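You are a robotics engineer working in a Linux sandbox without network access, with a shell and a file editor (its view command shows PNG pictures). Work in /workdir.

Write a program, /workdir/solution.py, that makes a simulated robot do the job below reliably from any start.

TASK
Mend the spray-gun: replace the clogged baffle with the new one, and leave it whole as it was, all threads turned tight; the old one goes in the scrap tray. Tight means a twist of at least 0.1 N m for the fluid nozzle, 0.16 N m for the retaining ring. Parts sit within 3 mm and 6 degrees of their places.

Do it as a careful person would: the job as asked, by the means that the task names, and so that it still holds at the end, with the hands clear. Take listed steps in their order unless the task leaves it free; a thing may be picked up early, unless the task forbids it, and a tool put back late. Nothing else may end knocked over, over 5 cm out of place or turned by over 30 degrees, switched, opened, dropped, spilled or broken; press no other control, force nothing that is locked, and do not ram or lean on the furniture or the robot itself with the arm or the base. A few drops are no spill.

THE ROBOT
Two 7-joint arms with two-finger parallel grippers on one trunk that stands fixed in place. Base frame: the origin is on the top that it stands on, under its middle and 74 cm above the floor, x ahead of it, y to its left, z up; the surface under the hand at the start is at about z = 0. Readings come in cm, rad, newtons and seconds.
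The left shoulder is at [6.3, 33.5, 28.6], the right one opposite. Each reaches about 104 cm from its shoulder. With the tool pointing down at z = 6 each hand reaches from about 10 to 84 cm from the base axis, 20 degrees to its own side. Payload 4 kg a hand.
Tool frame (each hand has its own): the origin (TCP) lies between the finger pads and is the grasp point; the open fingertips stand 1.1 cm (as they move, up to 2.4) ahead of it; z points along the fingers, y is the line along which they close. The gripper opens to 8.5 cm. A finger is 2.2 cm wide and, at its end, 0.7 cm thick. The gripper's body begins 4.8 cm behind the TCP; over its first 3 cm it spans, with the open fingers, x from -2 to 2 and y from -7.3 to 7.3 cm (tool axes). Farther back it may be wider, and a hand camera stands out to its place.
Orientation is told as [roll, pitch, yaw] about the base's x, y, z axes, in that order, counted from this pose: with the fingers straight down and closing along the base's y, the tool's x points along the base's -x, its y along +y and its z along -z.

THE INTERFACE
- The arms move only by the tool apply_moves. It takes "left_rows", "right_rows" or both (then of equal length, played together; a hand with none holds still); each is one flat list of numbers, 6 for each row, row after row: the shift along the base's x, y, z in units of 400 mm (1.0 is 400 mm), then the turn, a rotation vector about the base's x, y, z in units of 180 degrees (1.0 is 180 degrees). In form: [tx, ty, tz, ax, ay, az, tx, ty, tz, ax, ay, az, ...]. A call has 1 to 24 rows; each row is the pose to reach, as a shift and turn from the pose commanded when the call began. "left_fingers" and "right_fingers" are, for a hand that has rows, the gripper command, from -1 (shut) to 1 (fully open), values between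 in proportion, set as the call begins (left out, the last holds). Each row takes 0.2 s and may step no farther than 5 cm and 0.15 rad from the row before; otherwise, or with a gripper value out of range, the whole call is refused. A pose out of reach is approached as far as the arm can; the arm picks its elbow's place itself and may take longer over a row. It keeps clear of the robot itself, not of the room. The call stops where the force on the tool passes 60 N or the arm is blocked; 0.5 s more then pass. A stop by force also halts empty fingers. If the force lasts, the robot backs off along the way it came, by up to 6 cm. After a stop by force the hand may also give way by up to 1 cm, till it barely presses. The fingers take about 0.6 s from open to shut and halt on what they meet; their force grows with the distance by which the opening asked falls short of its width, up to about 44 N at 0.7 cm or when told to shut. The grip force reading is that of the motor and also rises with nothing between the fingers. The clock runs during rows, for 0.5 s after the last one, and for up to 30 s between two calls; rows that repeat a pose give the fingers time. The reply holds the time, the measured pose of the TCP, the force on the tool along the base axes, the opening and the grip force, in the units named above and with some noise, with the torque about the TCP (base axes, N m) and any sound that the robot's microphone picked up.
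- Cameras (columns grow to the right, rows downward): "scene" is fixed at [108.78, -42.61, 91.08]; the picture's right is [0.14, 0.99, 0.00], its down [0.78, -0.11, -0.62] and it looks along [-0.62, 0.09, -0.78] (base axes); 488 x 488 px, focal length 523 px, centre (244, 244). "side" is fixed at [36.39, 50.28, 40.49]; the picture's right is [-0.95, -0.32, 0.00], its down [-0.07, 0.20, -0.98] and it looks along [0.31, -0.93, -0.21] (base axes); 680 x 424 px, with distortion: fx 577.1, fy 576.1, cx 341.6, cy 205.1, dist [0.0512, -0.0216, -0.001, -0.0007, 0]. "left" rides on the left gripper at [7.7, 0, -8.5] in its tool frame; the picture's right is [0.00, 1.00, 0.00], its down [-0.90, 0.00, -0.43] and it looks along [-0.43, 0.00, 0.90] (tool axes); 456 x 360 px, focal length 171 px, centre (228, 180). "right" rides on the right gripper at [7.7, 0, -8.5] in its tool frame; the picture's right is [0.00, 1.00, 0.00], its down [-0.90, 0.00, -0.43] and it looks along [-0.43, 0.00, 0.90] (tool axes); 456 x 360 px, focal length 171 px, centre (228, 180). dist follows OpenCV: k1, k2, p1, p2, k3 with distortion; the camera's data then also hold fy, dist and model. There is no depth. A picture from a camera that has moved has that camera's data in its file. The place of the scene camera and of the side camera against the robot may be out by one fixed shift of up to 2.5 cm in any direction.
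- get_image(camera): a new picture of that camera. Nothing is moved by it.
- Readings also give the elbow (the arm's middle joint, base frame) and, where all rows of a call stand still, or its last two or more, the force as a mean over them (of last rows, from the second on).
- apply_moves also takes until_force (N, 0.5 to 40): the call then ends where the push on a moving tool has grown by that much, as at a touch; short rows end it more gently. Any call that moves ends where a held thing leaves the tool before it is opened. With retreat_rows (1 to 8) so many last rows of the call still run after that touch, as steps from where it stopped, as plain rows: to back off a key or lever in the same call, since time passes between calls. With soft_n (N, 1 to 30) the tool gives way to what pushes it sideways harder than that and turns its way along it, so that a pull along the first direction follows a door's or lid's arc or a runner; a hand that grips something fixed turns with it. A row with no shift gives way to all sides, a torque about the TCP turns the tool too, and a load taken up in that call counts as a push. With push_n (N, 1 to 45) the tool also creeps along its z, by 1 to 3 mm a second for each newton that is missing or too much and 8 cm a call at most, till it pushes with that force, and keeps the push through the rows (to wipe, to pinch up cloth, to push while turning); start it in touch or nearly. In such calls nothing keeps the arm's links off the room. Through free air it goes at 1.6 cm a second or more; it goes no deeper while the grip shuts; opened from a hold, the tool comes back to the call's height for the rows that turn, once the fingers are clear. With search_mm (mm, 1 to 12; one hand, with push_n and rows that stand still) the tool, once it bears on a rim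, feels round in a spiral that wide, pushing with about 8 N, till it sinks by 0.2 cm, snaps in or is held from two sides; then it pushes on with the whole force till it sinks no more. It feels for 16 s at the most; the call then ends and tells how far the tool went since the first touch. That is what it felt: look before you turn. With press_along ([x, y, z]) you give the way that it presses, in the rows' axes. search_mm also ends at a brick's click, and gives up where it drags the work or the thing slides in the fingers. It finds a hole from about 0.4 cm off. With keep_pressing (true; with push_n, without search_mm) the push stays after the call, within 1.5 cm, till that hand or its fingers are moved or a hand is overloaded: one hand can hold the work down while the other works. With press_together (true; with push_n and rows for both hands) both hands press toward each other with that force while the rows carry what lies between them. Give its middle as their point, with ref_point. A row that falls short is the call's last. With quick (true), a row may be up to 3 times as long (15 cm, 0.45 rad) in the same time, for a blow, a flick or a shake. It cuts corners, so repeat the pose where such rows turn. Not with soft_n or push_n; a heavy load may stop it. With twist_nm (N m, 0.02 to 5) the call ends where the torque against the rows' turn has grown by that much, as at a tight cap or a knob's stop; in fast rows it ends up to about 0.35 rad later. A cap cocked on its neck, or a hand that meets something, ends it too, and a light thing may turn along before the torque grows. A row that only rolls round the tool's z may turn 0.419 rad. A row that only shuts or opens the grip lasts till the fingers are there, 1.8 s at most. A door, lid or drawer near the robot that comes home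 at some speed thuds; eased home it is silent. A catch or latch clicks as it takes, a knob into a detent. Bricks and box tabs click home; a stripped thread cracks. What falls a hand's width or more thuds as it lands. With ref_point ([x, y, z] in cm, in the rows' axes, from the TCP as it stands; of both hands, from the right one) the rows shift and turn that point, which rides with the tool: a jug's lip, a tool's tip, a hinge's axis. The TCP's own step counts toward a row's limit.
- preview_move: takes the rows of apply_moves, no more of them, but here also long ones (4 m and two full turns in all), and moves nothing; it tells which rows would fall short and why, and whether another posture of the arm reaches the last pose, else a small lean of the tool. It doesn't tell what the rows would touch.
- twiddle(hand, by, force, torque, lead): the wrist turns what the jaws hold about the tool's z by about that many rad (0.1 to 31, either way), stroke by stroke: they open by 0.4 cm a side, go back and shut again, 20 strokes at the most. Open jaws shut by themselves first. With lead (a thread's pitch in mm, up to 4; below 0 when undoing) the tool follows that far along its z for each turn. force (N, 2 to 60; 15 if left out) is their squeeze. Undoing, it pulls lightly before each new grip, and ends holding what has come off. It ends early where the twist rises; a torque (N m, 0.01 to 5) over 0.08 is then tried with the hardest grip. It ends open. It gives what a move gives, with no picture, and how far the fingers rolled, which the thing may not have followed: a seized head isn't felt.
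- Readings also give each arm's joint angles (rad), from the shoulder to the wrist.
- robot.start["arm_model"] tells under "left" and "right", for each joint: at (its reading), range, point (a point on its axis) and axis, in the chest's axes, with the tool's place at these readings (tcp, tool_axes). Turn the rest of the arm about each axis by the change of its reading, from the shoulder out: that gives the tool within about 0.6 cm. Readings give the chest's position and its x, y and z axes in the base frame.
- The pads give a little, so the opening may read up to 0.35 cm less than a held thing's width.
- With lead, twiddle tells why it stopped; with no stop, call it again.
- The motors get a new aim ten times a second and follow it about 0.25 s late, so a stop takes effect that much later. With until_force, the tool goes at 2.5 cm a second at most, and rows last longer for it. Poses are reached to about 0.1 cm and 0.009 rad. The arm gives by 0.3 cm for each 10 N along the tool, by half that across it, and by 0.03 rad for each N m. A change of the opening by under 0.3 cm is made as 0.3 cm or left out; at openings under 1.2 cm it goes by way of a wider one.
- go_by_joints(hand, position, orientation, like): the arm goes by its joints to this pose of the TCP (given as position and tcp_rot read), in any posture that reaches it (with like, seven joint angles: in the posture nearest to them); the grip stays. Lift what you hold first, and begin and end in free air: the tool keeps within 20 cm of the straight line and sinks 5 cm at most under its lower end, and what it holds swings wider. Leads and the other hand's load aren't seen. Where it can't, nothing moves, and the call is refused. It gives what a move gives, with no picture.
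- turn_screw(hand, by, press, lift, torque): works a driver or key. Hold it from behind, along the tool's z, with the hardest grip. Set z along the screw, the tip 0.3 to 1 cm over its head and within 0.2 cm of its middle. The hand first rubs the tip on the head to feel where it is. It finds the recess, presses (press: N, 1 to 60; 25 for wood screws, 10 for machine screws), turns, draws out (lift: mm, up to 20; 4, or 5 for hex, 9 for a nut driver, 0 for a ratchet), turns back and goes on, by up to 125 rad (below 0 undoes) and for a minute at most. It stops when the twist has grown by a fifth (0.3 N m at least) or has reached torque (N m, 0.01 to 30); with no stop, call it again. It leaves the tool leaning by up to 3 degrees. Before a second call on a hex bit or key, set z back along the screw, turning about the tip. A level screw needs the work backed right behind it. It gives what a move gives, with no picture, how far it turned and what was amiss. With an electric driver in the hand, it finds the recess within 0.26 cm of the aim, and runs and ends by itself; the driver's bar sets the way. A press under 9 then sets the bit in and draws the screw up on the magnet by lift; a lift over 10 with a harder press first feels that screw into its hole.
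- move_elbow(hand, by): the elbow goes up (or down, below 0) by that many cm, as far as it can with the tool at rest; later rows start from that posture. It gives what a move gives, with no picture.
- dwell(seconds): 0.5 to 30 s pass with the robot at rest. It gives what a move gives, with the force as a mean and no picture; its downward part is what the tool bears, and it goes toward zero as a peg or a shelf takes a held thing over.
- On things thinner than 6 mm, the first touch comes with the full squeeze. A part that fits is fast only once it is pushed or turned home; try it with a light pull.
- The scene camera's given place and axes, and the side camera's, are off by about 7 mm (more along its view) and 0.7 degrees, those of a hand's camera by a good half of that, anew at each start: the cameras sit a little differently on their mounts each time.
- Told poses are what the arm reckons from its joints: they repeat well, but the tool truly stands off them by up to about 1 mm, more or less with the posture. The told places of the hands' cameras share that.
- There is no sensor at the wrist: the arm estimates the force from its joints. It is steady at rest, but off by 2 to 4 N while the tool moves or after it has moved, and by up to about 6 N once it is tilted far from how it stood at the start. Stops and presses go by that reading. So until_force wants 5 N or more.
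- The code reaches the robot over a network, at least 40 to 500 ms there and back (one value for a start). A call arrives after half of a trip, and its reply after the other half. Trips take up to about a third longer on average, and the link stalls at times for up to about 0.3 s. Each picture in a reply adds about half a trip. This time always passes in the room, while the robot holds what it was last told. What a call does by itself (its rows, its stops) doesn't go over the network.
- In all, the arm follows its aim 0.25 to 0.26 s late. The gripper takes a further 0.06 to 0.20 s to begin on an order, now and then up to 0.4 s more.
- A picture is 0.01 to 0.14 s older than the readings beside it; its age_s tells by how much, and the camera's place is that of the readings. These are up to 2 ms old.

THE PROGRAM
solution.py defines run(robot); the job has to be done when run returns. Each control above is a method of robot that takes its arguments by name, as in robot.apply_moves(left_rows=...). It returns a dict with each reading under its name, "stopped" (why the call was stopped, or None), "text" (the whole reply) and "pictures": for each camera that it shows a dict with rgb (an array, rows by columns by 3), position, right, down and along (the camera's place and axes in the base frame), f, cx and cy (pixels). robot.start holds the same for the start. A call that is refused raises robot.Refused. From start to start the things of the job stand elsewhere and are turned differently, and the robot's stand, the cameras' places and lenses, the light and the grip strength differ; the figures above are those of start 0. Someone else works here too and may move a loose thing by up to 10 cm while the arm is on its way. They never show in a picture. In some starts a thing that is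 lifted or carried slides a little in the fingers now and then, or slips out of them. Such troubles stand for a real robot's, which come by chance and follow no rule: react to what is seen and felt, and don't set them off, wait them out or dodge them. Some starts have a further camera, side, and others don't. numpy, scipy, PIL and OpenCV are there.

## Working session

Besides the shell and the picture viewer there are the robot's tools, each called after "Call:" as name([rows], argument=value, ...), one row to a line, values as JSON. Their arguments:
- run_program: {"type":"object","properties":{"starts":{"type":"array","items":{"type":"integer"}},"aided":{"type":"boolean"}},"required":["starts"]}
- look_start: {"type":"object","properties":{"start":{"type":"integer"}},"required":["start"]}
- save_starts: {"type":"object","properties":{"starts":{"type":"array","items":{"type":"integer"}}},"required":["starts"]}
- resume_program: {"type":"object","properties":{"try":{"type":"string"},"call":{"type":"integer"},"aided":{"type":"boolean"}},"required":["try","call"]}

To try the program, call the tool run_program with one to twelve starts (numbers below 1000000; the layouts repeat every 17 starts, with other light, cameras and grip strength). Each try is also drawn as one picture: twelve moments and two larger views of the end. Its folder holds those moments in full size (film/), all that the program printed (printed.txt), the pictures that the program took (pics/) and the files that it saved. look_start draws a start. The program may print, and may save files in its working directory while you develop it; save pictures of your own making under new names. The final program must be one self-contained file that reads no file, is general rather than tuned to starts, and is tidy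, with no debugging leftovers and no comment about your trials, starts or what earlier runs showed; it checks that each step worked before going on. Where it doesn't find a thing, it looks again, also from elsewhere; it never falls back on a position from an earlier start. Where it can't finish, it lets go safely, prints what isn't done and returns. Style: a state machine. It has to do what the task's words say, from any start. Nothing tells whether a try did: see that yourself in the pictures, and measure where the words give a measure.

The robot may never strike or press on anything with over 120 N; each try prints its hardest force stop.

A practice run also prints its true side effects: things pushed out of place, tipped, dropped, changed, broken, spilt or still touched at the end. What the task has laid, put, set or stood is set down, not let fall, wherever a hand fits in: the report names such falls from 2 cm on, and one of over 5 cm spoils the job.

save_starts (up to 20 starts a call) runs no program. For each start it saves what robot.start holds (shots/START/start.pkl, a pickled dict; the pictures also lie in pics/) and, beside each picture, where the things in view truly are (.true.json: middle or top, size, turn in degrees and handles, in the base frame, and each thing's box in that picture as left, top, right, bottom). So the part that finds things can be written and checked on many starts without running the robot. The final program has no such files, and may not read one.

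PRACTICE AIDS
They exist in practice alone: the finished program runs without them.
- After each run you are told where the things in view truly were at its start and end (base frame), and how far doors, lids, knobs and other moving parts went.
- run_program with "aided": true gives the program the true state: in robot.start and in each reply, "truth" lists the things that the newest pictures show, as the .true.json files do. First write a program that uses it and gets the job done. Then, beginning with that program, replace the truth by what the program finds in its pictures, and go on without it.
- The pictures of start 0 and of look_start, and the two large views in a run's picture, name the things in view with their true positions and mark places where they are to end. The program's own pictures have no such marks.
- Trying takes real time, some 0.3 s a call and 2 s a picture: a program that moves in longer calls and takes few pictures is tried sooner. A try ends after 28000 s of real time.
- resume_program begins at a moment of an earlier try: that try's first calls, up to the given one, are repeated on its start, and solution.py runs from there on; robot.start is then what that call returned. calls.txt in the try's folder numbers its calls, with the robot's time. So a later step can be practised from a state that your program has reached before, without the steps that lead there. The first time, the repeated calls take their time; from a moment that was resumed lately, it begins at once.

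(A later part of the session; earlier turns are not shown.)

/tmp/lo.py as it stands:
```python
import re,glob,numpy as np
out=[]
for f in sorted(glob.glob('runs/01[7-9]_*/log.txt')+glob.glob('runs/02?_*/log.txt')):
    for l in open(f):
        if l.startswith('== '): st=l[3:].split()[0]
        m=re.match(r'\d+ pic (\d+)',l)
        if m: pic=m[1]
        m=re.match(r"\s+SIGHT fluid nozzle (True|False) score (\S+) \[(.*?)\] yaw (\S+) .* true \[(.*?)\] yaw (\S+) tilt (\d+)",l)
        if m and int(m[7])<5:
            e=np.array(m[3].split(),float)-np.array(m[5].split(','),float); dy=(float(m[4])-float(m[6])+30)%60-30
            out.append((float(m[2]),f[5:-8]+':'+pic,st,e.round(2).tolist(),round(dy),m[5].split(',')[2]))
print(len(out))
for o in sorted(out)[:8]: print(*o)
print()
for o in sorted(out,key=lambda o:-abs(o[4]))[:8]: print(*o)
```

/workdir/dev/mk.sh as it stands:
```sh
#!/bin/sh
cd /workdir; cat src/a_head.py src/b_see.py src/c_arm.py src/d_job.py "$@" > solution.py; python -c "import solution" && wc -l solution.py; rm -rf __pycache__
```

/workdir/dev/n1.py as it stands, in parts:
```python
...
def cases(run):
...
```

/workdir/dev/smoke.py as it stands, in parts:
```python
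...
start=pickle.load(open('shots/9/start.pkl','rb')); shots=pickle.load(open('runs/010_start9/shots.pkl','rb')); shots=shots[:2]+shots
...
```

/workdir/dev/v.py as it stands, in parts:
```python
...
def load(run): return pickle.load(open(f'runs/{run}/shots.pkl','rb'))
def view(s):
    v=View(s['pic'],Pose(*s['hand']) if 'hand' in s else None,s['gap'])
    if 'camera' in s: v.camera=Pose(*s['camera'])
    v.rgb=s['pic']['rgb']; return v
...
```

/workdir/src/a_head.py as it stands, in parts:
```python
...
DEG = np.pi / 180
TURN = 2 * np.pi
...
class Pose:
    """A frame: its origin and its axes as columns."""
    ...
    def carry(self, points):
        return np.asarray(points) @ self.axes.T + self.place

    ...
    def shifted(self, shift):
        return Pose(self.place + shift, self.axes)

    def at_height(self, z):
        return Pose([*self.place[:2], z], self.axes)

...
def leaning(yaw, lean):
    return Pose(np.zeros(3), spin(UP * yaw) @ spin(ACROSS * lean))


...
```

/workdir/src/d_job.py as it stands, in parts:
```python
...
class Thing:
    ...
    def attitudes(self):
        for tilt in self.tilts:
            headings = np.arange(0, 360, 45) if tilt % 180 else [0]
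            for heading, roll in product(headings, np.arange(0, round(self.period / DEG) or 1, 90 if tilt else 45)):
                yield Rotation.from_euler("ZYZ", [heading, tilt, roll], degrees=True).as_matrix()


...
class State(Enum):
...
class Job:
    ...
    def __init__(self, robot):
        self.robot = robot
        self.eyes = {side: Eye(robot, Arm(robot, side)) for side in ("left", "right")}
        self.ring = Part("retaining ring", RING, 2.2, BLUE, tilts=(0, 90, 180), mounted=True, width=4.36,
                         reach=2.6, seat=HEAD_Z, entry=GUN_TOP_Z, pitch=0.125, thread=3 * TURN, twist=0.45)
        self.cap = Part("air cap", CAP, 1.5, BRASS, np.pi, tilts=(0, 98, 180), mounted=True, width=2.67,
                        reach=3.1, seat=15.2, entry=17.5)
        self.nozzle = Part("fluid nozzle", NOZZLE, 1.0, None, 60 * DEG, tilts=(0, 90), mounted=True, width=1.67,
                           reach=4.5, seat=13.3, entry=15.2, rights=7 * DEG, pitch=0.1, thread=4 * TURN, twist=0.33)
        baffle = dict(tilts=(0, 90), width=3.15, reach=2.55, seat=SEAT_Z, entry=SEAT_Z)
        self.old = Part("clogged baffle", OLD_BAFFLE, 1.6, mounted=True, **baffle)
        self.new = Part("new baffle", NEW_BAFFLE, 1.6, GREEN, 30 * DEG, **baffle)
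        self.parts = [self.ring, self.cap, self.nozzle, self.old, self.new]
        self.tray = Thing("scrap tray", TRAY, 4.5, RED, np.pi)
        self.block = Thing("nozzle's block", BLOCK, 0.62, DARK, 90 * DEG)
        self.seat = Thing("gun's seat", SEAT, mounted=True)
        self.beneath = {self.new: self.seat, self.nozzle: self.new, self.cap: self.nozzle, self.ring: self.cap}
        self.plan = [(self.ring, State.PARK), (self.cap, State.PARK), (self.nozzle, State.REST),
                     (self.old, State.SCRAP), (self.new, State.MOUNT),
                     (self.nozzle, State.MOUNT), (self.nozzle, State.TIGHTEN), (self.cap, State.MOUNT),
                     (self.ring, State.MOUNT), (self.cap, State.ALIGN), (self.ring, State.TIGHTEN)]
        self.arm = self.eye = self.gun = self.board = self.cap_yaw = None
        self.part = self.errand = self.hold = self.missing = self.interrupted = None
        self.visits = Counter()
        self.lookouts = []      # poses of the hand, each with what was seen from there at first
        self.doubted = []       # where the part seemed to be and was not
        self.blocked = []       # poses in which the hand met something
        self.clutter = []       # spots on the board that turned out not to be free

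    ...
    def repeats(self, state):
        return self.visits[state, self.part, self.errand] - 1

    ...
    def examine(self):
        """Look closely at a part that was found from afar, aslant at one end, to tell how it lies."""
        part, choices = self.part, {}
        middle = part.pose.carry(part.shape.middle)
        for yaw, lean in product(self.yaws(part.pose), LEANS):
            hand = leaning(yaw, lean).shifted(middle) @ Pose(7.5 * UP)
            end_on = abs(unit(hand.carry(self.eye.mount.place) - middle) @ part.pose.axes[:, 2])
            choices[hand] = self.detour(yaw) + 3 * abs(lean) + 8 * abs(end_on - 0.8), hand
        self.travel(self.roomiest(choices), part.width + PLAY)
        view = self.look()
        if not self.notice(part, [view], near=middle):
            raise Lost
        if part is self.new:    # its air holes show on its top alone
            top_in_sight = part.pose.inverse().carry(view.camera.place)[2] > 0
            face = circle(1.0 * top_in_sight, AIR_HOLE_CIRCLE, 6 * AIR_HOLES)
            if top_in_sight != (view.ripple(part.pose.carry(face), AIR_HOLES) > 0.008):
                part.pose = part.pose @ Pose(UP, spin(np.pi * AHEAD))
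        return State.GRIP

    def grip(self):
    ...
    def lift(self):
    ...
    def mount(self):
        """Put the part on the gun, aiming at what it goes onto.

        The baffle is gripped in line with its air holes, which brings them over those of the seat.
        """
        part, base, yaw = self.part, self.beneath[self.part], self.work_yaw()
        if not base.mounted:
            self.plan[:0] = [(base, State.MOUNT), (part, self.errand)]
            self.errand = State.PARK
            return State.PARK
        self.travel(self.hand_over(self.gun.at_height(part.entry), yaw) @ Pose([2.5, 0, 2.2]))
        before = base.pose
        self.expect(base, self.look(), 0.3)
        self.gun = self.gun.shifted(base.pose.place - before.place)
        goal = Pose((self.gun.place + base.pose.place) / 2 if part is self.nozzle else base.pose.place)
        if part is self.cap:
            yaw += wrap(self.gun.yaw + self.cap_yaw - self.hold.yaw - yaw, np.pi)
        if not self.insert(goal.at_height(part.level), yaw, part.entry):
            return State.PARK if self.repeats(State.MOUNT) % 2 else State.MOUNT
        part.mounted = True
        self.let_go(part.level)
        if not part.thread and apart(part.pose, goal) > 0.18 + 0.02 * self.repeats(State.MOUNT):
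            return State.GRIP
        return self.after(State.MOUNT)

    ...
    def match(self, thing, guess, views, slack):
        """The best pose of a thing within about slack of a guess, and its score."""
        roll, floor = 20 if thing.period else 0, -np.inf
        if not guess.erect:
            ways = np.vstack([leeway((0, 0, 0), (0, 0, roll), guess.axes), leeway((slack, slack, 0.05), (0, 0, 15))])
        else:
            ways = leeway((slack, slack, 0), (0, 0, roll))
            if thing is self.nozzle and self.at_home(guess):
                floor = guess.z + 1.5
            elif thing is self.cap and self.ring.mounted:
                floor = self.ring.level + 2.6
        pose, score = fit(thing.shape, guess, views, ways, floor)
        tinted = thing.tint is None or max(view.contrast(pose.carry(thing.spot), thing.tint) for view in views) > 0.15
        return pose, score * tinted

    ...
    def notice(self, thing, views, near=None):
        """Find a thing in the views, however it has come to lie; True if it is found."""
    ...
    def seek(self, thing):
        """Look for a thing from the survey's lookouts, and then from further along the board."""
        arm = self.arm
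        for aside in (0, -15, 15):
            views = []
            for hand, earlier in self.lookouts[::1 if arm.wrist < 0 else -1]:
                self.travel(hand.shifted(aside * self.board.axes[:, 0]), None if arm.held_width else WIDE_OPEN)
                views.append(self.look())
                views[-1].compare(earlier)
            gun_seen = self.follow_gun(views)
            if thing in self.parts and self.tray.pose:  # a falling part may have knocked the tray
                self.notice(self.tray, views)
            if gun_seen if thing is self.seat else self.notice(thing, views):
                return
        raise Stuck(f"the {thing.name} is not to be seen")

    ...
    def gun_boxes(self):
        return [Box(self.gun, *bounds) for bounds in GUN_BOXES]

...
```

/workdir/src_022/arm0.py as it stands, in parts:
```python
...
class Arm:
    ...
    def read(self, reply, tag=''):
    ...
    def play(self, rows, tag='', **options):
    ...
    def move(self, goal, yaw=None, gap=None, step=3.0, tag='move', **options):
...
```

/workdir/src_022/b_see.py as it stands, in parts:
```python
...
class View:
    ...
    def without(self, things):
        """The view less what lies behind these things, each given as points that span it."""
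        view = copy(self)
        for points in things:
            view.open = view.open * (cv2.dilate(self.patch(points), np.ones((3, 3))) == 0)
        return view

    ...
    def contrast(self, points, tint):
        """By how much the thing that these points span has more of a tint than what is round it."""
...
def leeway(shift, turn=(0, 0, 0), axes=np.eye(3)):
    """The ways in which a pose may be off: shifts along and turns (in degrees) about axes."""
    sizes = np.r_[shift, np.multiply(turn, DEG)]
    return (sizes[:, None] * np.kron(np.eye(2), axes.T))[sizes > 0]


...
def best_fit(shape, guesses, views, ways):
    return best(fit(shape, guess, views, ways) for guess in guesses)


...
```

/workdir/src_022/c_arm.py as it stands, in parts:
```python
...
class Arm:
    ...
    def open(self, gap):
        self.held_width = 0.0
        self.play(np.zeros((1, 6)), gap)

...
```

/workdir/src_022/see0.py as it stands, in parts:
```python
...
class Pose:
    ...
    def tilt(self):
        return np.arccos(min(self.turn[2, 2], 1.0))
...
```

```bash
cd /workdir && sed -i 's/^print(len(out))/out=[o for o in out if np.abs(o[3]).max()<1 and not o[1].startswith("017_start13")]; print(len(out))/' /tmp/lo.py && python /tmp/lo.py; ls dev; cat dev/smoke.py | head -60
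```

```text
509
0.51 017_start15:18 GRIP [0.04, 0.07, -0.02] 3  15.4
0.57 017_start22:18 GRIP [0.04, -0.03, -0.02] -6  15.4
0.61 018_start15:43 GRIP [0.09, 0.05, -0.02] -9  15.4
0.62 017_start16:18 GRIP [-0.14, -0.14, -0.01] -5  15.4
0.63 017_start19:18 GRIP [0.08, 0.01, -0.02] -4  15.4
0.64 021_start44:22 GRIP [0.08, 0.1, -0.01] -2  15.4
0.65 018_start13:20 GRIP [0.07, 0.09, -0.01] 1  15.4
0.69 024_start48:20 GRIP [-0.04, 0.01, -0.02] -1  15.4

0.83 021_start45:20 GRIP [0.01, 0.0, -0.02] -12  15.4
0.61 018_start15:43 GRIP [0.09, 0.05, -0.02] -9  15.4
0.7 025_start54:55 GRIP [0.12, 0.1, -0.01] -9  15.4
0.57 017_start22:18 GRIP [0.04, -0.03, -0.02] -6  15.4
0.94 018_start13:33 GRIP [-0.31, 0.01, -0.01] 6  3.3
0.95 019_start28:33 GRIP [-0.17, -0.07, -0.01] -6  3.3
0.62 017_start16:18 GRIP [-0.14, -0.14, -0.01] -5  15.4
0.63 017_start19:18 GRIP [0.08, 0.01, -0.02] -4  15.4
b1.py
b2.py
ba0.py
c1.py
c2.py
cal.pkl
cam0.py
drop.py
e1.py
e2.py
e3.py
e4.py
e5.py
e6.py
e7.py
e8.py
ed.py
l.py
lg.py
lib.py
mk.sh
mont.py
n1.py
n2.py
n3.py
over.py
p.py
p1.py
p2.py
p3.py
p4.py
p5.py
p6.py
p7.py
pp.sh
q1.py
q2.py
q3.py
q4.py
q7.py
s.sh
se.py
sh.py
slide.py
slides.py
smoke.py
t1.py
tw.py
tw2.py
v.py
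wrap.py
z.py
# runs solution.py against a kinematic stand-in, to catch slips of the pen
import pickle,sys,os,numpy as np
sys.dont_write_bytecode=True; sys.path.insert(0,'/workdir'); import solution as S
from scipy.spatial.transform import Rotation
start=pickle.load(open('shots/9/start.pkl','rb')); shots=pickle.load(open('runs/010_start9/shots.pkl','rb')); shots=shots[:2]+shots
os.makedirs('/tmp/smoke',exist_ok=True); os.chdir('/tmp/smoke')
S.Pose.tilt=property(lambda s:np.arccos(np.clip(s.axes[2,2],-1,1)))
J=[]; i0=S.Job.__init__
def init(self,r): i0(self,r); J.append(self)
S.Job.__init__=init
f0=S.fit
S.fit=lambda shape,guess,views,ways,*a:(guess,1.5+f0(shape,guess,views,ways,*a,blurs=(1,))[1]*0) if J[0].part else f0(shape,guess,views,ways,*a)
c0=S.View.contrast; S.View.contrast=lambda s,*a: c0(s,*a)+(9 if J[0].part else 0)
S.View.bare=S.View.ripple=lambda *a:True
fg=S.Job.follow_gun
def follow(self,v):
    g=self.gun; P=[(t,t.pose) for t in self.parts+[self.seat]]; fg(self,v); self.gun=g
    for t,p in P: t.pose=p
    return True
S.Job.follow_gun=follow
n0=S.Job.notice; fall=[]
def notice(self,t,v,near=None):
    p=t.pose; r=n0(self,t,v,near)
    if self.part and (near is not None or t is self.tray): t.pose=p; t.mounted=False
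    elif self.part:
        t.pose=fall.pop() if fall else R.left; t.mounted=False
        a=t.pose.axes[:,2]; k=min(t.tilts,key=lambda x:abs(x-t.pose.tilt/S.DEG))*S.DEG-t.pose.tilt
        t.pose=t.shape.resting(S.spin(S.unit(np.cross(S.UP,a))*k)@t.pose.axes,np.r_[t.pose.carry(t.shape.middle)[:2],1.2])
    return r
S.Job.notice=notice
class R:
    class Refused(Exception): pass
    def __init__(s):
        s.start=start; s.st={k:v for k,v in start.items() if k.startswith(('left','right'))}; s.k=0; s.t=0; s.dropped=set()
    def reply(s,stop=None): s.t+=1; return dict(s.st,stopped=stop,text='',time_s=s.t)
    def move_elbow(s,**k): return s.reply()
    def get_image(s,camera):
        if not J[0].arm: return dict(pictures=start['pictures'])
        s.k+=1; p=dict(shots[min(s.k-1,8)]['pic'])
        if s.k>9:
            c=(J[0].arm.pose@J[0].eye.told_mount).shifted(J[0].eye.told_shift); p.update(position=c.place,right=c.axes[:,0],down=c.axes[:,1],along=c.axes[:,2])
        else: J[0].arm.pose=S.Pose(*shots[s.k-1]['hand'])
        return dict(pictures={camera:p})
    def apply_moves(s,**k):
        d='right' if 'right_rows' in k else 'left'; j=J[0]
        rows=np.reshape(k[d+'_rows'],(-1,6))*([40]*3+[np.pi]*3); assert len(rows)<=24
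        prev=np.vstack([np.zeros(6),rows[:-1]])
        assert np.linalg.norm((rows-prev)[:,:3],axis=1).max()<5
        a=(Rotation.from_rotvec(rows[:,3:])*Rotation.from_rotvec(prev[:,3:]).inv()).as_rotvec()
        assert np.linalg.norm(a,axis=1).max()<(.419 if abs(a[:,:2]).max()<1e-9 else .15)
        stop=None; sh=rows[-1,:3].copy()
        if k.get('until_force')==6: sh[2]=min(sh[2]+.7,0); stop='touch'
        if k.get('until_force')==9 and j.part.undone<j.part.thread: sh*=.2; stop='touch'
        p=np.array(s.st[d+'_position']); az=lambda p:np.arctan2(p[1]-(33 if d=='left' else -33),p[0]-6)
        q=list(s.st[d+'_joint angles']); q[6]+=(a[:,2].sum()-az(p+sh)+az(p))*(1 if d=='right' else -1); assert abs(q[6])<3.6,q
        s.st.update({d+'_position':(p+sh).round(2).tolist(),d+'_joint angles':q,d+'_tcp_rot':(Rotation.from_rotvec(rows[-1,3:])*Rotation.from_euler('xyz',s.st[d+'_tcp_rot'])).as_euler('xyz')})
        if d+'_fingers' in k:
            was=s.st[d+'_finger_gap']
            s.st[d+'_finger_gap']=(k[d+'_fingers']+1)*4.25 or j.part.width
            if j.hold and was==j.part.width: R.left=j.arm.pose@j.hold
```

```bash
cd /workdir && cat dev/n3.py; echo ------; cat dev/n1.py; nproc; ls runs/*/shots.pkl | wc -l
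```

```text
exec(open('dev/n1.py').read().split("if __name__=='__main__':\n    S=load('016")[0])
import sys
ims=[]
for a in sys.argv[1:]:
    run,idx=a.split(':'); idx=list(map(int,idx.split(',')))
    for i,n,tr,make in cases(run):
        if i not in idx or n['thing']=='scrap tray': continue
        j,t,V=make(); c=[]; m0=j.match
        def m(*a): r=m0(*a); c.append((r,a[2])); return r
        j.match=m; j.notice(t,V,n['near']); top=[]
        for (p,sc),vv in sorted(c,key=lambda c:-c[0][1]):
            if sc>0.3 and all(np.linalg.norm(p.place-q.place)>1 for q,*_ in top): top.append((p,sc,j.trust(t,p,vv,CHANGED if n['near'] is None else None)))
        print(run[9:],i,t.name[:8],tr['centre'],tr['tilt'],'|',*[f"{sc:.2f}*{w:.2f}@{p.carry(t.shape.middle).round(1)}/{p.tilt/DEG:.0f}" for p,sc,w in top[:5]],flush=True)
        for v in V: ims.append(overlay(v,[(t.shape,t.pose)],30,4,f'{run[9:]}:{i}'))
montage(ims)
------
exec(open('dev/v.py').read().split("if __name__")[0]); exec(open('src/d_job.py').read())
class FakeRobot:
    start=pickle.load(open('shots/9/start.pkl','rb'))
def setup(n):
    j=Job(FakeRobot); j.gun=Pose(*n['gun']); j.board=Pose(*n['board'])
    for k,(p,a,m) in n['world'].items(): t=getattr(j,k); t.pose=Pose(p,a); t.mounted=m
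    return j,[t for t in j.parts+[j.block,j.tray] if t.name==n['thing']][0]
def cases(run):
    S=load(run); first=[i for i,s in enumerate(S) if 'notice' in s][0]; ref=[view(s) for s in S[first-8:first-4]]
    for i,s in enumerate(S):
        for n in s.get('notice',[]):
            def make(i=i,n=n):
                j,t=setup(n); V=[view(s) for s in S[i-n['n']+1:i+1]]; j.lookouts=[(v.hand,v) for v in ref]
                if i>first:
                    j.part=t if t in j.parts else j.nozzle
                    if n['near'] is None:
                        for v in V: v.compare(min(ref,key=lambda r:abs(wrap(r.hand.yaw-v.hand.yaw))))
                return j,t,V
            yield i,n,s['truth'].get(n['thing']),make
if __name__=='__main__':
    S=load('016_start0'); i=[i for i,s in enumerate(S) if 'notice' in s][0]; n=S[i]['notice'][0]
    j,t=setup(n); V=[view(s) for s in S[i-n['n']+1:i+1]]
    print(j.notice(t,V),t.pose.place)
    ims=[]
    for v in V:
        v.rgb=(v.rgb*(0.5+0.5*v.open[...,None])).astype(np.uint8)
        ims.append(overlay(v,[(BLOCK,t.pose)],60,3,str(len(v.edges(BLOCK,t.pose)))))
    montage(ims)
2
113
```

```bash
cd /workdir && cat > dev/n4.py <<'E'
exec(open('dev/n1.py').read().split("if __name__=='__main__':\n    S=load('016")[0])
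for run in sorted(r[5:-10] for p in sys.argv[1:] for r in glob.glob(f'runs/{p}/shots.pkl')):
    S=load(run)
    for i,n,tr,make in cases(run):
        if n['near'] is None or tr['centre'][2]<-5 or np.linalg.norm(n['near']-tr['centre'])>4: continue
        j,part,V=make(); middle=n['near']; c=np.array(tr['centre'])
        far=[view(s).without([b.corners for b in j.gun_boxes()[:1]]) for s in S[i-4:i]]
        views=far+2*V; t0=time.time()
        ok=j.notice(part,V,middle); A=part.pose
        _,level=j.match(part,A,views,0.1)
        B,score=best_fit(part.shape,[A]+[Pose(middle-axes@part.shape.middle,axes) for axes in part.attitudes()],views,leeway((.4,.4,.4),(15,15,15)))
        f=lambda P:f'{(P.carry(part.shape.middle)-c).round(1)}/{P.tilt/DEG:.0f}'
        print(run[:3]+run[9:],i,part.name[:5],'z',c[2],'tilt',tr['tilt'],'|',int(ok),f(A),f'{level:.2f}','|',f(B),f'x{score/max(level,.01):.2f}',flush=True)
E
export OMP_NUM_THREADS=1 OPENBLAS_NUM_THREADS=1; (python dev/n4.py '020_*' '024_*' > /tmp/a.txt 2>&1 &  python dev/n4.py '021_*' '025_*' > /tmp/b.txt 2>&1; wait); cat /tmp/a.txt /tmp/b.txt | sed -E 's/ +/ /g; s/\[ /[/g' | awk '{print $NF, $0}' | sort -r | cut -d' ' -f2- | head -24; cat /tmp/a.txt /tmp/b.txt | wc -l
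```

```text
02555 48 fluid z 3.1 tilt 90 | 1 [1. -2.1 -0.9]/90 0.34 | [-0. 0. 0.]/93 x2.71
02140 30 clogg z 14.7 tilt 0 | 1 [-1.1 1.3 -10.7]/90 0.75 | [0.1 0.1 0. ]/5 x1.98
02552 22 air c z 2.3 tilt 46 | 1 [0.3 -0.2 -0.9]/98 0.60 | [0.4 0.1 -1.6]/163 x1.91
02554 22 air c z 1.4 tilt 98 | 1 [0.1 0.2 -0. ]/98 0.87 | [-0.8 0.1 -0.8]/144 x1.43
02139 38 new b z 1.7 tilt 0 | 1 [0. 0.1 -0. ]/0 1.78 | [0.1 0.1 -0. ]/177 x1.38
02034 40 new b z 1.7 tilt 180 | 1 [-0. 0. 0.]/0 1.78 | [0.1 -0. 0.1]/169 x1.37
02144 37 new b z 1.7 tilt 0 | 1 [0. -0. -0.]/0 1.78 | [0. -0. 0.1]/174 x1.33
02132 35 new b z 1.7 tilt 0 | 1 [-0. 0.1 -0. ]/0 1.66 | [0.1 0.1 0.1]/175 x1.32
02446 34 new b z 1.7 tilt 0 | 1 [0. 0. 0.]/0 1.78 | [0. 0. 0.1]/173 x1.31
02552 37 air c z 1.4 tilt 98 | 1 [-0. 0. 0.]/98 0.93 | [-0.5 0.3 -0.9]/157 x1.30
02145 37 new b z 1.7 tilt 0 | 1 [0. 0.1 -0. ]/0 1.70 | [0. 0. -0.]/161 x1.29
02138 35 new b z 1.7 tilt 0 | 1 [0. 0. 0.]/0 1.79 | [0. -0. 0.]/178 x1.29
02042 47 new b z 1.7 tilt 0 | 1 [0. -0. -0.]/0 1.80 | [0. -0. -0.]/173 x1.29
02041 55 new b z 1.7 tilt 0 | 1 [0. -0. -0.]/0 1.84 | [0.1 0.1 0.1]/171 x1.29
02555 37 new b z 1.7 tilt 0 | 1 [-0. -0. -0.]/0 1.82 | [-0. -0.2 -0. ]/161 x1.27
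02138 49 new b z 1.7 tilt 0 | 1 [0.1 -0. 0. ]/0 1.85 | [0.1 -0.1 0. ]/161 x1.27
02138 42 new b z 1.7 tilt 0 | 1 [0.1 0.1 0. ]/0 1.84 | [0.1 -0.1 0. ]/163 x1.27
02558 57 new b z 1.7 tilt 0 | 1 [-0. 0. -0.]/0 1.67 | [0.2 -0.3 -0.3]/142 x1.24
02451 34 new b z 1.7 tilt 0 | 1 [0. -0. -0.]/0 1.97 | [0.1 -0.1 0.1]/165 x1.23
02134 44 new b z 1.7 tilt 0 | 1 [0. -0. -0.]/0 2.02 | [0. 0. -0.]/176 x1.23
02131 44 new b z 1.7 tilt 0 | 1 [-0. -0.1 -0. ]/0 1.71 | [0.1 -0.1 0.1]/142 x1.22
02139 63 air c z 2.6 tilt 98 | 1 [-0.1 0. -0. ]/98 0.90 | [0. 0.1 0.3]/97 x1.12
02552 53 air c z 2.6 tilt 98 | 1 [0. -0.1 -0.1]/98 0.90 | [0.4 -0.3 -1.1]/171 x1.07
02448 36 new b z 1.7 tilt 0 | 1 [-0.1 -0. -0. ]/0 1.49 | [-0.1 0.1 0.1]/2 x1.06
98
```

```bash
cd /workdir && sed -i 's/\[A\]+\[Pose(middle-axes@part.shape.middle,axes) for axes in part.attitudes()\]/[A,Pose(middle-A.axes@part.shape.middle,A.axes)]/; s/(15,15,15)/(12,12,12)/' dev/n4.py && export OMP_NUM_THREADS=1 OPENBLAS_NUM_THREADS=1; (python dev/n4.py '020_*' '024_*' '018_*' > /tmp/a.txt 2>&1 &  python dev/n4.py '021_*' '025_*' > /tmp/b.txt 2>&1; wait); cat /tmp/a.txt /tmp/b.txt | sed -E 's/ +/ /g; s/\[ /[/g' | awk '{print $NF, $0}' | sort -r | cut -d' ' -f2- > /tmp/c.txt; head -9 /tmp/c.txt; echo; grep fluid /tmp/c.txt | head -20; echo; grep -vE "tilt (0|1|2|90|89|91|98|180|179) " /tmp/c.txt
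```

```text
02555 48 fluid z 3.1 tilt 90 | 1 [1. -2.1 -0.9]/90 0.34 | [-0. 0. 0.]/92 x2.69
01820 81 fluid z 3.3 tilt 0 | 1 [0.6 -0. 1.4]/0 0.64 | [-0.1 -0. 0.5]/24 x1.85
02140 30 clogg z 14.7 tilt 0 | 1 [-1.1 1.3 -10.7]/90 0.75 | [0.1 -0. 0.1]/146 x1.69
01820 26 fluid z 2.0 tilt 90 | 1 [0.6 -1.2 0.1]/90 0.29 | [0.1 -0.9 -0.7]/79 x1.69
01821 48 fluid z 3.3 tilt 0 | 1 [0.5 -0.3 1.4]/0 0.98 | [-0.5 0.2 -0.1]/23 x1.57
01815 30 air c z 2.6 tilt 98 | 1 [0.3 -0.5 -0. ]/98 0.41 | [0.3 0.2 -0.1]/46 x1.40
01820 35 fluid z 2.0 tilt 90 | 1 [0. -0. 0.1]/90 0.62 | [0.1 0. 0.3]/114 x1.19
01813 39 fluid z 4.7 tilt 0 | 1 [-0.2 0. -0. ]/0 0.86 | [-0.3 0.1 -0. ]/7 x1.13
01820 43 fluid z 2.0 tilt 90 | 1 [0.1 -0.1 0. ]/90 0.66 | [-0.1 0.1 0.8]/51 x1.12

02555 48 fluid z 3.1 tilt 90 | 1 [1. -2.1 -0.9]/90 0.34 | [-0. 0. 0.]/92 x2.69
01820 81 fluid z 3.3 tilt 0 | 1 [0.6 -0. 1.4]/0 0.64 | [-0.1 -0. 0.5]/24 x1.85
01820 26 fluid z 2.0 tilt 90 | 1 [0.6 -1.2 0.1]/90 0.29 | [0.1 -0.9 -0.7]/79 x1.69
01821 48 fluid z 3.3 tilt 0 | 1 [0.5 -0.3 1.4]/0 0.98 | [-0.5 0.2 -0.1]/23 x1.57
01820 35 fluid z 2.0 tilt 90 | 1 [0. -0. 0.1]/90 0.62 | [0.1 0. 0.3]/114 x1.19
01813 39 fluid z 4.7 tilt 0 | 1 [-0.2 0. -0. ]/0 0.86 | [-0.3 0.1 -0. ]/7 x1.13
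01820 43 fluid z 2.0 tilt 90 | 1 [0.1 -0.1 0. ]/90 0.66 | [-0.1 0.1 0.8]/51 x1.12
02138 60 fluid z 4.7 tilt 0 | 1 [0.1 0. -0. ]/0 1.20 | [0.2 0.1 0.2]/1 x1.04
01819 54 fluid z 4.7 tilt 0 | 1 [-0.1 -0.1 -0. ]/0 0.89 | [-0.1 0. 0.1]/2 x1.04
02145 48 fluid z 2.0 tilt 90 | 1 [-0. 0. 0.]/90 0.62 | [-0.1 -0. -0. ]/92 x1.03
02039 51 fluid z 4.7 tilt 0 | 1 [-0. 0. -0.]/0 1.22 | [-0. 0.1 0.1]/1 x1.01
02034 51 fluid z 4.7 tilt 0 | 1 [-0.1 -0. -0. ]/0 1.24 | [-0.1 -0. 0.1]/1 x1.01
01821 26 fluid z 3.4 tilt 90 | 1 [-0.1 -0.1 -0.1]/90 0.81 | [-0. -0.1 -0. ]/91 x1.00
01821 40 fluid z 2.0 tilt 90 | 1 [0. -0.1 0.1]/90 0.78 | [-0.4 0.2 0.2]/52 x0.90

02552 22 air c z 2.3 tilt 46 | 1 [0.3 -0.2 -0.9]/98 0.60 | [0.6 -0. -1. ]/85 x1.02
01814 22 air c z 1.4 tilt 97 | 1 [-0. 0.2 0. ]/98 1.03 | [-0.2 0.3 -0.2]/86 x0.95
```

```bash
cd /workdir && python - <<'E'
p='src/d_job.py'; s=open(p).read()
def rep(a,b):
    global s
    assert s.count(a)==1,a
    s=s.replace(a,b)
rep('''        self.doubted = []       # where''','''        self.overview = []      # what was seen from there last
        self.doubted = []       # where''')
rep('''            raise Lost
        if part is self.new:    # its air''','''            raise Lost
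        # If it lies across an edge, only the views together can tell its height and tilt.
        views, axes = self.overview + 2 * [view], part.pose.axes
        perched, score = best_fit(part.shape, [part.pose, Pose(middle - axes @ part.shape.middle, axes)], views,
                                  leeway((0.4, 0.4, 0.4), (12, 12, 12)))
        if score > 1.5 * self.match(part, part.pose, views, 0.1)[1]:
            part.pose = perched
        if part is self.new:    # its air''')
rep('''            views = []
            for hand, earlier''','''            views = self.overview = []
            for hand, earlier''')
rep('''        roll, floor = 20 if thing.period else 0, -np.inf
''','''        roll, floor, tint = 20 if thing.period else 0, -np.inf, thing.tint
''')
rep('''                floor = self.ring.level + 2.6
''','''                floor, tint = self.ring.level + 2.6, None
''')
rep('''thing.tint is None or max(view.contrast(pose.carry(thing.spot), thing.tint) for''','''tint is None or max(view.contrast(pose.carry(thing.spot), tint) for''')
rep('''        self.gun = self.gun.shifted(base.pose.place - before.place)
''','''        if not self.repeats(State.MOUNT):   # later on, feeling for the way may have shifted the base on the gun
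            self.gun = self.gun.shifted(base.pose.place - before.place)
''')
open(p,'w').write(s)
E
cat > dev/cyc.py <<'E'


# ---- development only: lets one part fall again and again so that the recovery can be practised
def prepare(job,spy):
    rng=np.random.default_rng(int(np.asarray(spy.start['pictures']['scene']['rgb'],np.int64).sum()))
    job.plan=job.plan[:3]+[(job.nozzle,State.REST)]*4
    job.inspect=lambda:State.DONE
    ns=job.next_step; lift=job.lift; armed=[False]
    def nxt():
        job.visits.clear(); job.blocked.clear(); armed[0]=len(job.plan)<=4; return ns()
    def w():
        part,arm=job.part,job.arm
        if not armed[0]: return lift()
        armed[0]=False; spy.p('   DROP',part.name)
        lift(); a=rng.uniform(0,TURN); d=rng.uniform(0.2,0.6)
        arm.move(arm.aim.shifted([d*np.cos(a),d*np.sin(a),rng.uniform(4,9)])@leaning(0,rng.uniform(-4,4)*DEG))
        arm.play(np.zeros((2,6)),6.0); arm.move(arm.aim.at_height(22)); arm.play(np.zeros((1,6)),0.0)
    job.lift=w; job.next_step=nxt
E
dev/mk.sh && python dev/smoke.py 2>&1 | tail -2 && python dev/smoke.py drop 2>&1 | tail -2; dev/mk.sh dev/wrap.py dev/cyc.py
```

```text
1361 solution.py
Done: the new baffle is in, both threads are tight and the old baffle is in the tray.
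Done: the new baffle is in, both threads are tight and the old baffle is in the tray.
1488 solution.py
```

Call:
run_program(starts=[62,63,64,65,66,67,68,69], aided=true)

```text
start 62: the program ran to its end; ended at 334 s after 140 calls; force stops 0; side effects: none; picture: runs/026_start62/film.png
truly, at the start (base frame, cm): new baffle middle [74.0, -42.3, 1.7], turned -40.0 degrees; air cap middle [54.1, -37.1, 16.8], turned 135.0 degrees; retaining ring middle [54.1, -37.1, 14.7], turned 135.0 degrees; gun scrap top [67.9, -57.2, 1.6], turned 135.0 degrees; leaflet middle [35.8, -60.2, 13.3], turned 145.0 degrees
truly, at the end (base frame, cm): new baffle middle [74.0, -42.3, 1.7], turned -40.0 degrees; air cap middle [53.3, -18.7, 2.9], turned 135.0 degrees; fluid nozzle middle [43.2, -29.1, 3.0], turned 91.0 degrees; retaining ring middle [44.8, -14.5, 2.5], turned 124.0 degrees; clogged baffle middle [54.1, -37.1, 14.7], turned 135.0 degrees; gun scrap top [67.9, -57.2, 1.6], turned 135.0 degrees; clamped spray gun middle [51.2, -34.2, 7.7], turned 135.0 degrees; spray gun work board middle [55.5, -33.6, 1.3], turned 135.0 degrees; leaflet middle [35.8, -60.2, 13.3], turned 145.0 degrees
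Not done: the place of the fluid nozzle is out of reach. Left to do or to check: rest the fluid nozzle, rest the fluid nozzle, rest the fluid nozzle, rest the fluid nozzle.
fin0 sur4 | uns33 par48 | par64 | uns80 res103 | sea122 exa132 real 632
{'new baffl': ([74.0, -42.3, 1.7], -40.0, 0), 'fluid noz': ([43.2, -29.1, 3.0], 91.0, 148), 'clogged b': ([54.1, -37.1, 14.7], 135.0, 0)}

start 63: the program ran to its end; ended at 401 s after 138 calls; force stops 0; side effects: none; picture: runs/026_start63/film.png
truly, at the start (base frame, cm): new baffle middle [70.5, -34.3, 1.7], turned 120.0 degrees; air cap middle [54.1, -37.1, 16.8], turned 135.0 degrees; retaining ring middle [54.1, -37.1, 14.7], turned 135.0 degrees; gun scrap top [62.0, -50.3, 1.6], turned 150.0 degrees; leaflet middle [34.7, -60.7, 13.3], turned 127.0 degrees; clamped spray gun middle [51.2, -34.2, 7.7], turned 135.0 degrees; scrap tray middle [62.0, -50.3, 2.5], turned 150.0 degrees
truly, at the end (base frame, cm): new baffle middle [70.5, -34.3, 1.7], turned 120.0 degrees; air cap middle [53.3, -18.5, 2.9], turned 135.0 degrees; fluid nozzle middle [42.6, -30.9, 3.4], turned 135.0 degrees; retaining ring middle [44.6, -14.3, 2.5], turned 124.0 degrees; clogged baffle middle [54.2, -37.1, 14.7], turned 135.0 degrees; gun scrap top [62.0, -50.3, 1.6], turned 150.0 degrees; clamped spray gun middle [51.2, -34.2, 7.7], turned 135.0 degrees; spray gun work board middle [55.5, -33.6, 1.3], turned 135.0 degrees; leaflet middle [34.7, -60.7, 13.3], turned 127.0 degrees; scrap tray middle [62.0, -50.3, 2.5], turned 150.0 degrees
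Not done: the place of the fluid nozzle is out of reach. Left to do or to check: rest the fluid nozzle, rest the fluid nozzle, rest the fluid nozzle, rest the fluid nozzle.
fin0 sur4 | uns31 par46 | par62 | uns78 res101 | sea120 exa130 real 737
{'new baffl': ([70.5, -34.3, 1.7], 120.0, 0), 'fluid noz': ([42.6, -30.9, 3.4], 135.0, 78), 'clogged b': ([54.2, -37.1, 14.7], 135.0, 0)}

start 64: the program ran to its end; ended at 400 s after 182 calls; force stops 0; side effects: none; picture: runs/026_start64/film.png
truly, at the start (base frame, cm): new baffle middle [56.1, -48.0, 1.7], turned -136.0 degrees; air cap middle [54.1, -37.1, 16.8], turned 135.0 degrees; retaining ring middle [54.1, -37.1, 14.7], turned 135.0 degrees; gun scrap top [72.7, -48.1, 1.6], turned 151.0 degrees; leaflet middle [37.5, -57.7, 13.3], turned 141.0 degrees
truly, at the end (base frame, cm): new baffle middle [56.1, -48.0, 1.7], turned -136.0 degrees; air cap middle [53.2, -18.9, 2.9], turned 138.0 degrees; fluid nozzle middle [44.2, -27.8, 2.2], turned -57.0 degrees; retaining ring middle [44.6, -14.7, 2.5], turned 125.0 degrees; clogged baffle middle [54.1, -37.1, 14.7], turned 135.0 degrees; gun scrap top [72.7, -48.1, 1.6], turned 151.0 degrees; clamped spray gun middle [51.2, -34.2, 7.7], turned 135.0 degrees; spray gun work board middle [55.5, -33.6, 1.3], turned 135.0 degrees; leaflet middle [37.5, -57.7, 13.3], turned 141.0 degrees
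Not done: the step GRIP keeps failing. Left to do or to check: rest the fluid nozzle, rest the fluid nozzle, rest the fluid nozzle, rest the fluid nozzle.
fin0 sur4 | uns33 par48 | par64 | uns80 res103 | sea122 exa132 real 718
{'new baffl': ([56.1, -48.0, 1.7], -136.0, 0), 'fluid noz': ([44.2, -27.8, 2.2], -57.0, 77), 'clogged b': ([54.1, -37.1, 14.7], 135.0, 0)}

start 65: the program ran to its end; ended at 2007 s after 730 calls; force stops 0; side effects: none; picture: runs/026_start65/film.png
truly, at the start (base frame, cm): new baffle middle [78.2, -51.2, 1.7], turned 108.0 degrees; air cap middle [57.6, -40.6, 16.8], turned 135.0 degrees; retaining ring middle [57.6, -40.6, 14.7], turned 135.0 degrees; gun scrap top [67.3, -54.7, 1.6], turned -130.0 degrees; leaflet middle [37.2, -58.7, 13.3], turned 131.0 degrees; clamped spray gun middle [54.7, -37.7, 7.7], turned 135.0 degrees
truly, at the end (base frame, cm): new baffle middle [78.2, -51.2, 1.7], turned 108.0 degrees; air cap middle [56.8, -22.4, 2.9], turned 136.0 degrees; fluid nozzle middle [39.6, -40.5, 1.9], turned -170.0 degrees; retaining ring middle [48.4, -18.1, 2.5], turned 127.0 degrees; clogged baffle middle [57.7, -40.6, 14.7], turned 135.0 degrees; gun scrap top [67.4, -54.7, 1.6], turned -130.0 degrees; leaflet middle [37.2, -58.7, 13.3], turned 131.0 degrees; clamped spray gun middle [54.8, -37.7, 7.7], turned 135.0 degrees; spray gun work board middle [59.1, -37.1, 1.3], turned 135.0 degrees; scrap tray middle [67.4, -54.7, 2.5], turned -130.0 degrees
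Not done: the step GRIP keeps failing. Left to do or to check: rest the fluid nozzle.
fin0 sur4 | uns32 par47 | par63 | uns79 res102 | sea121 exa132 par144 sea152 exa166 par179 sea188 exa201 res212 | sea230 exa241 par253 sea260 exa273 par288 sea296 exa308 par322 sea330 exa343 par358 sea366 exa379 par394 sea402 exa415 par428 sea436 exa449 par463 sea471 exa485 par500 sea509 exa521 res533 | sea551 exa562 par578 sea588 exa600 par613 sea622 exa636 res647 | sea665 exa677 real 2930
{'new baffl': ([78.2, -51.2, 1.7], 108.0, 0), 'fluid noz': ([39.6, -40.5, 1.9], -170.0, 40), 'clogged b': ([57.7, -40.6, 14.7], 135.0, 0)}

start 66: the program ran to its end; ended at 810 s after 252 calls; force stops 0; side effects: gun air cap on the floor; picture: runs/026_start66/film.png
truly, at the start (base frame, cm): new baffle middle [64.9, -31.8, 1.7], turned 54.0 degrees; air cap middle [54.1, -37.1, 16.8], turned 135.0 degrees; retaining ring middle [54.1, -37.1, 14.7], turned 135.0 degrees; gun scrap top [72.1, -47.7, 1.6], turned -73.0 degrees; leaflet middle [32.3, -55.2, 13.3], turned 132.0 degrees; clamped spray gun middle [51.2, -34.2, 7.7], turned 135.0 degrees
truly, at the end (base frame, cm): new baffle middle [64.9, -31.8, 1.7], turned 54.0 degrees; air cap middle [72.5, -57.3, -72.6], turned -178.0 degrees; fluid nozzle middle [54.1, -37.1, 15.4], turned 135.0 degrees; retaining ring middle [44.6, -14.6, 2.5], turned 125.0 degrees; clogged baffle middle [54.1, -37.1, 14.7], turned 135.0 degrees; gun scrap top [72.1, -47.7, 1.6], turned -73.0 degrees; scrap tray middle [72.1, -47.7, 2.5], turned -73.0 degrees; clamped spray gun middle [51.2, -34.2, 7.7], turned 135.0 degrees; spray gun work board middle [55.5, -33.6, 1.3], turned 135.0 degrees
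Not done: the step SEARCH keeps failing. Left to do or to check: park the air cap, rest the fluid nozzle, rest the fluid nozzle, rest the fluid nozzle, rest the fluid nozzle, rest the fluid nozzle.
fin0 sur4 | uns32 par47 | par63 sea65 sea80 exa92 sea98 exa111 sea117 exa130 sea136 exa150 sea156 exa168 sea174 exa186 sea192 sea216 exa226 sea231 exa243 real 1261
{'new baffl': ([64.9, -31.8, 1.7], 54.0, 0), 'fluid noz': ([54.1, -37.1, 15.4], 135.0, 0), 'clogged b': ([54.1, -37.1, 14.7], 135.0, 0)}

start 67: the program ran to its end; ended at 515 s after 202 calls; force stops 0; side effects: none; picture: runs/026_start67/film.png
truly, at the start (base frame, cm): new baffle middle [72.9, -35.7, 1.7], turned 64.0 degrees; air cap middle [54.1, -37.1, 16.8], turned 135.0 degrees; retaining ring middle [54.1, -37.1, 14.7], turned 135.0 degrees; gun scrap top [70.2, -52.9, 1.6], turned 46.0 degrees; leaflet middle [37.6, -61.6, 13.3], turned 125.0 degrees; clamped spray gun middle [51.2, -34.2, 7.7], turned 135.0 degrees; spray gun work board middle [55.5, -33.6, 1.3], turned 135.0 degrees
truly, at the end (base frame, cm): new baffle middle [72.9, -35.7, 1.7], turned 64.0 degrees; air cap middle [53.6, -18.8, 2.9], turned 136.0 degrees; fluid nozzle middle [43.5, -25.4, 2.0], turned -46.0 degrees; retaining ring middle [45.0, -14.5, 2.5], turned 124.0 degrees; clogged baffle middle [54.1, -37.1, 14.7], turned 135.0 degrees; gun scrap top [70.2, -52.9, 1.6], turned 46.0 degrees; clamped spray gun middle [51.2, -34.2, 7.7], turned 135.0 degrees; spray gun work board middle [55.5, -33.6, 1.3], turned 135.0 degrees; leaflet middle [37.6, -61.6, 13.3], turned 125.0 degrees
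Not done: the step GRIP keeps failing. Left to do or to check: rest the fluid nozzle, rest the fluid nozzle, rest the fluid nozzle, rest the fluid nozzle.
fin0 sur4 | uns29 par44 | par60 | uns76 res99 | sea118 exa128 real 820
{'new baffl': ([72.9, -35.7, 1.7], 64.0, 0), 'fluid noz': ([43.5, -25.4, 2.0], -46.0, 90), 'clogged b': ([54.1, -37.1, 14.7], 135.0, 0)}

start 68: the program ran to its end; ended at 483 s after 192 calls; force stops 0; side effects: none; picture: runs/026_start68/film.png
truly, at the start (base frame, cm): new baffle middle [66.9, -32.8, 1.7], turned -32.0 degrees; air cap middle [54.1, -37.1, 16.8], turned 135.0 degrees; retaining ring middle [54.1, -37.1, 14.7], turned 135.0 degrees; gun scrap top [70.3, -51.6, 1.6], turned 164.0 degrees; clamped spray gun middle [51.2, -34.2, 7.7], turned 135.0 degrees; leaflet middle [41.7, -63.9, 13.3], turned 135.0 degrees
truly, at the end (base frame, cm): new baffle middle [66.9, -32.8, 1.7], turned -32.0 degrees; air cap middle [53.4, -18.7, 2.9], turned 135.0 degrees; fluid nozzle middle [40.7, -5.5, 2.0], turned 8.0 degrees; retaining ring middle [44.9, -14.4, 2.5], turned 124.0 degrees; clogged baffle middle [54.1, -37.1, 14.7], turned 135.0 degrees; gun scrap top [70.3, -51.6, 1.6], turned 164.0 degrees; clamped spray gun middle [51.2, -34.2, 7.7], turned 135.0 degrees; spray gun work board middle [55.5, -33.6, 1.3], turned 135.0 degrees
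Not done: the arm is blocked. Left to do or to check: rest the fluid nozzle, rest the fluid nozzle, rest the fluid nozzle, rest the fluid nozzle.
fin0 sur4 | uns30 par45 | par61 | uns77 res100 | sea119 exa129 par142 sea149 exa160 par176 par180 real 827
{'new baffl': ([66.9, -32.8, 1.7], -32.0, 0), 'fluid noz': ([40.7, -5.5, 2.0], 8.0, 90), 'clogged b': ([54.1, -37.1, 14.7], 135.0, 0)}

start 69: the program ran to its end; ended at 455 s after 189 calls; force stops 0; side effects: none; picture: runs/026_start69/film.png
truly, at the start (base frame, cm): new baffle middle [71.4, -38.5, 1.7], turned 161.0 degrees; air cap middle [54.1, -37.1, 16.8], turned 135.0 degrees; retaining ring middle [54.1, -37.1, 14.7], turned 135.0 degrees; gun scrap top [63.8, -50.5, 1.6], turned 133.0 degrees; leaflet middle [33.7, -51.0, 13.3], turned 134.0 degrees; clamped spray gun middle [51.2, -34.2, 7.7], turned 135.0 degrees; spray gun work board middle [55.5, -33.6, 1.3], turned 135.0 degrees; scrap tray middle [63.8, -50.5, 2.5], turned 133.0 degrees
truly, at the end (base frame, cm): new baffle middle [71.4, -38.5, 1.7], turned 161.0 degrees; air cap middle [53.3, -18.7, 2.9], turned 136.0 degrees; fluid nozzle middle [40.4, -5.8, 2.0], turned -168.0 degrees; retaining ring middle [44.8, -14.5, 2.5], turned 124.0 degrees; clogged baffle middle [54.1, -37.1, 14.7], turned 135.0 degrees; gun scrap top [63.8, -50.5, 1.6], turned 133.0 degrees; clamped spray gun middle [51.2, -34.2, 7.7], turned 135.0 degrees; spray gun work board middle [55.5, -33.6, 1.3], turned 135.0 degrees
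Not done: the arm is blocked. Left to do or to check: rest the fluid nozzle, rest the fluid nozzle, rest the fluid nozzle, rest the fluid nozzle.
fin0 sur4 | uns31 par46 | par62 | uns78 res101 | sea121 par140 sea147 exa158 par173 par177 real 755
{'new baffl': ([71.4, -38.5, 1.7], 161.0, 0), 'fluid noz': ([40.4, -5.8, 2.0], -168.0, 90), 'clogged b': ([54.1, -37.1, 14.7], 135.0, 0)}
```

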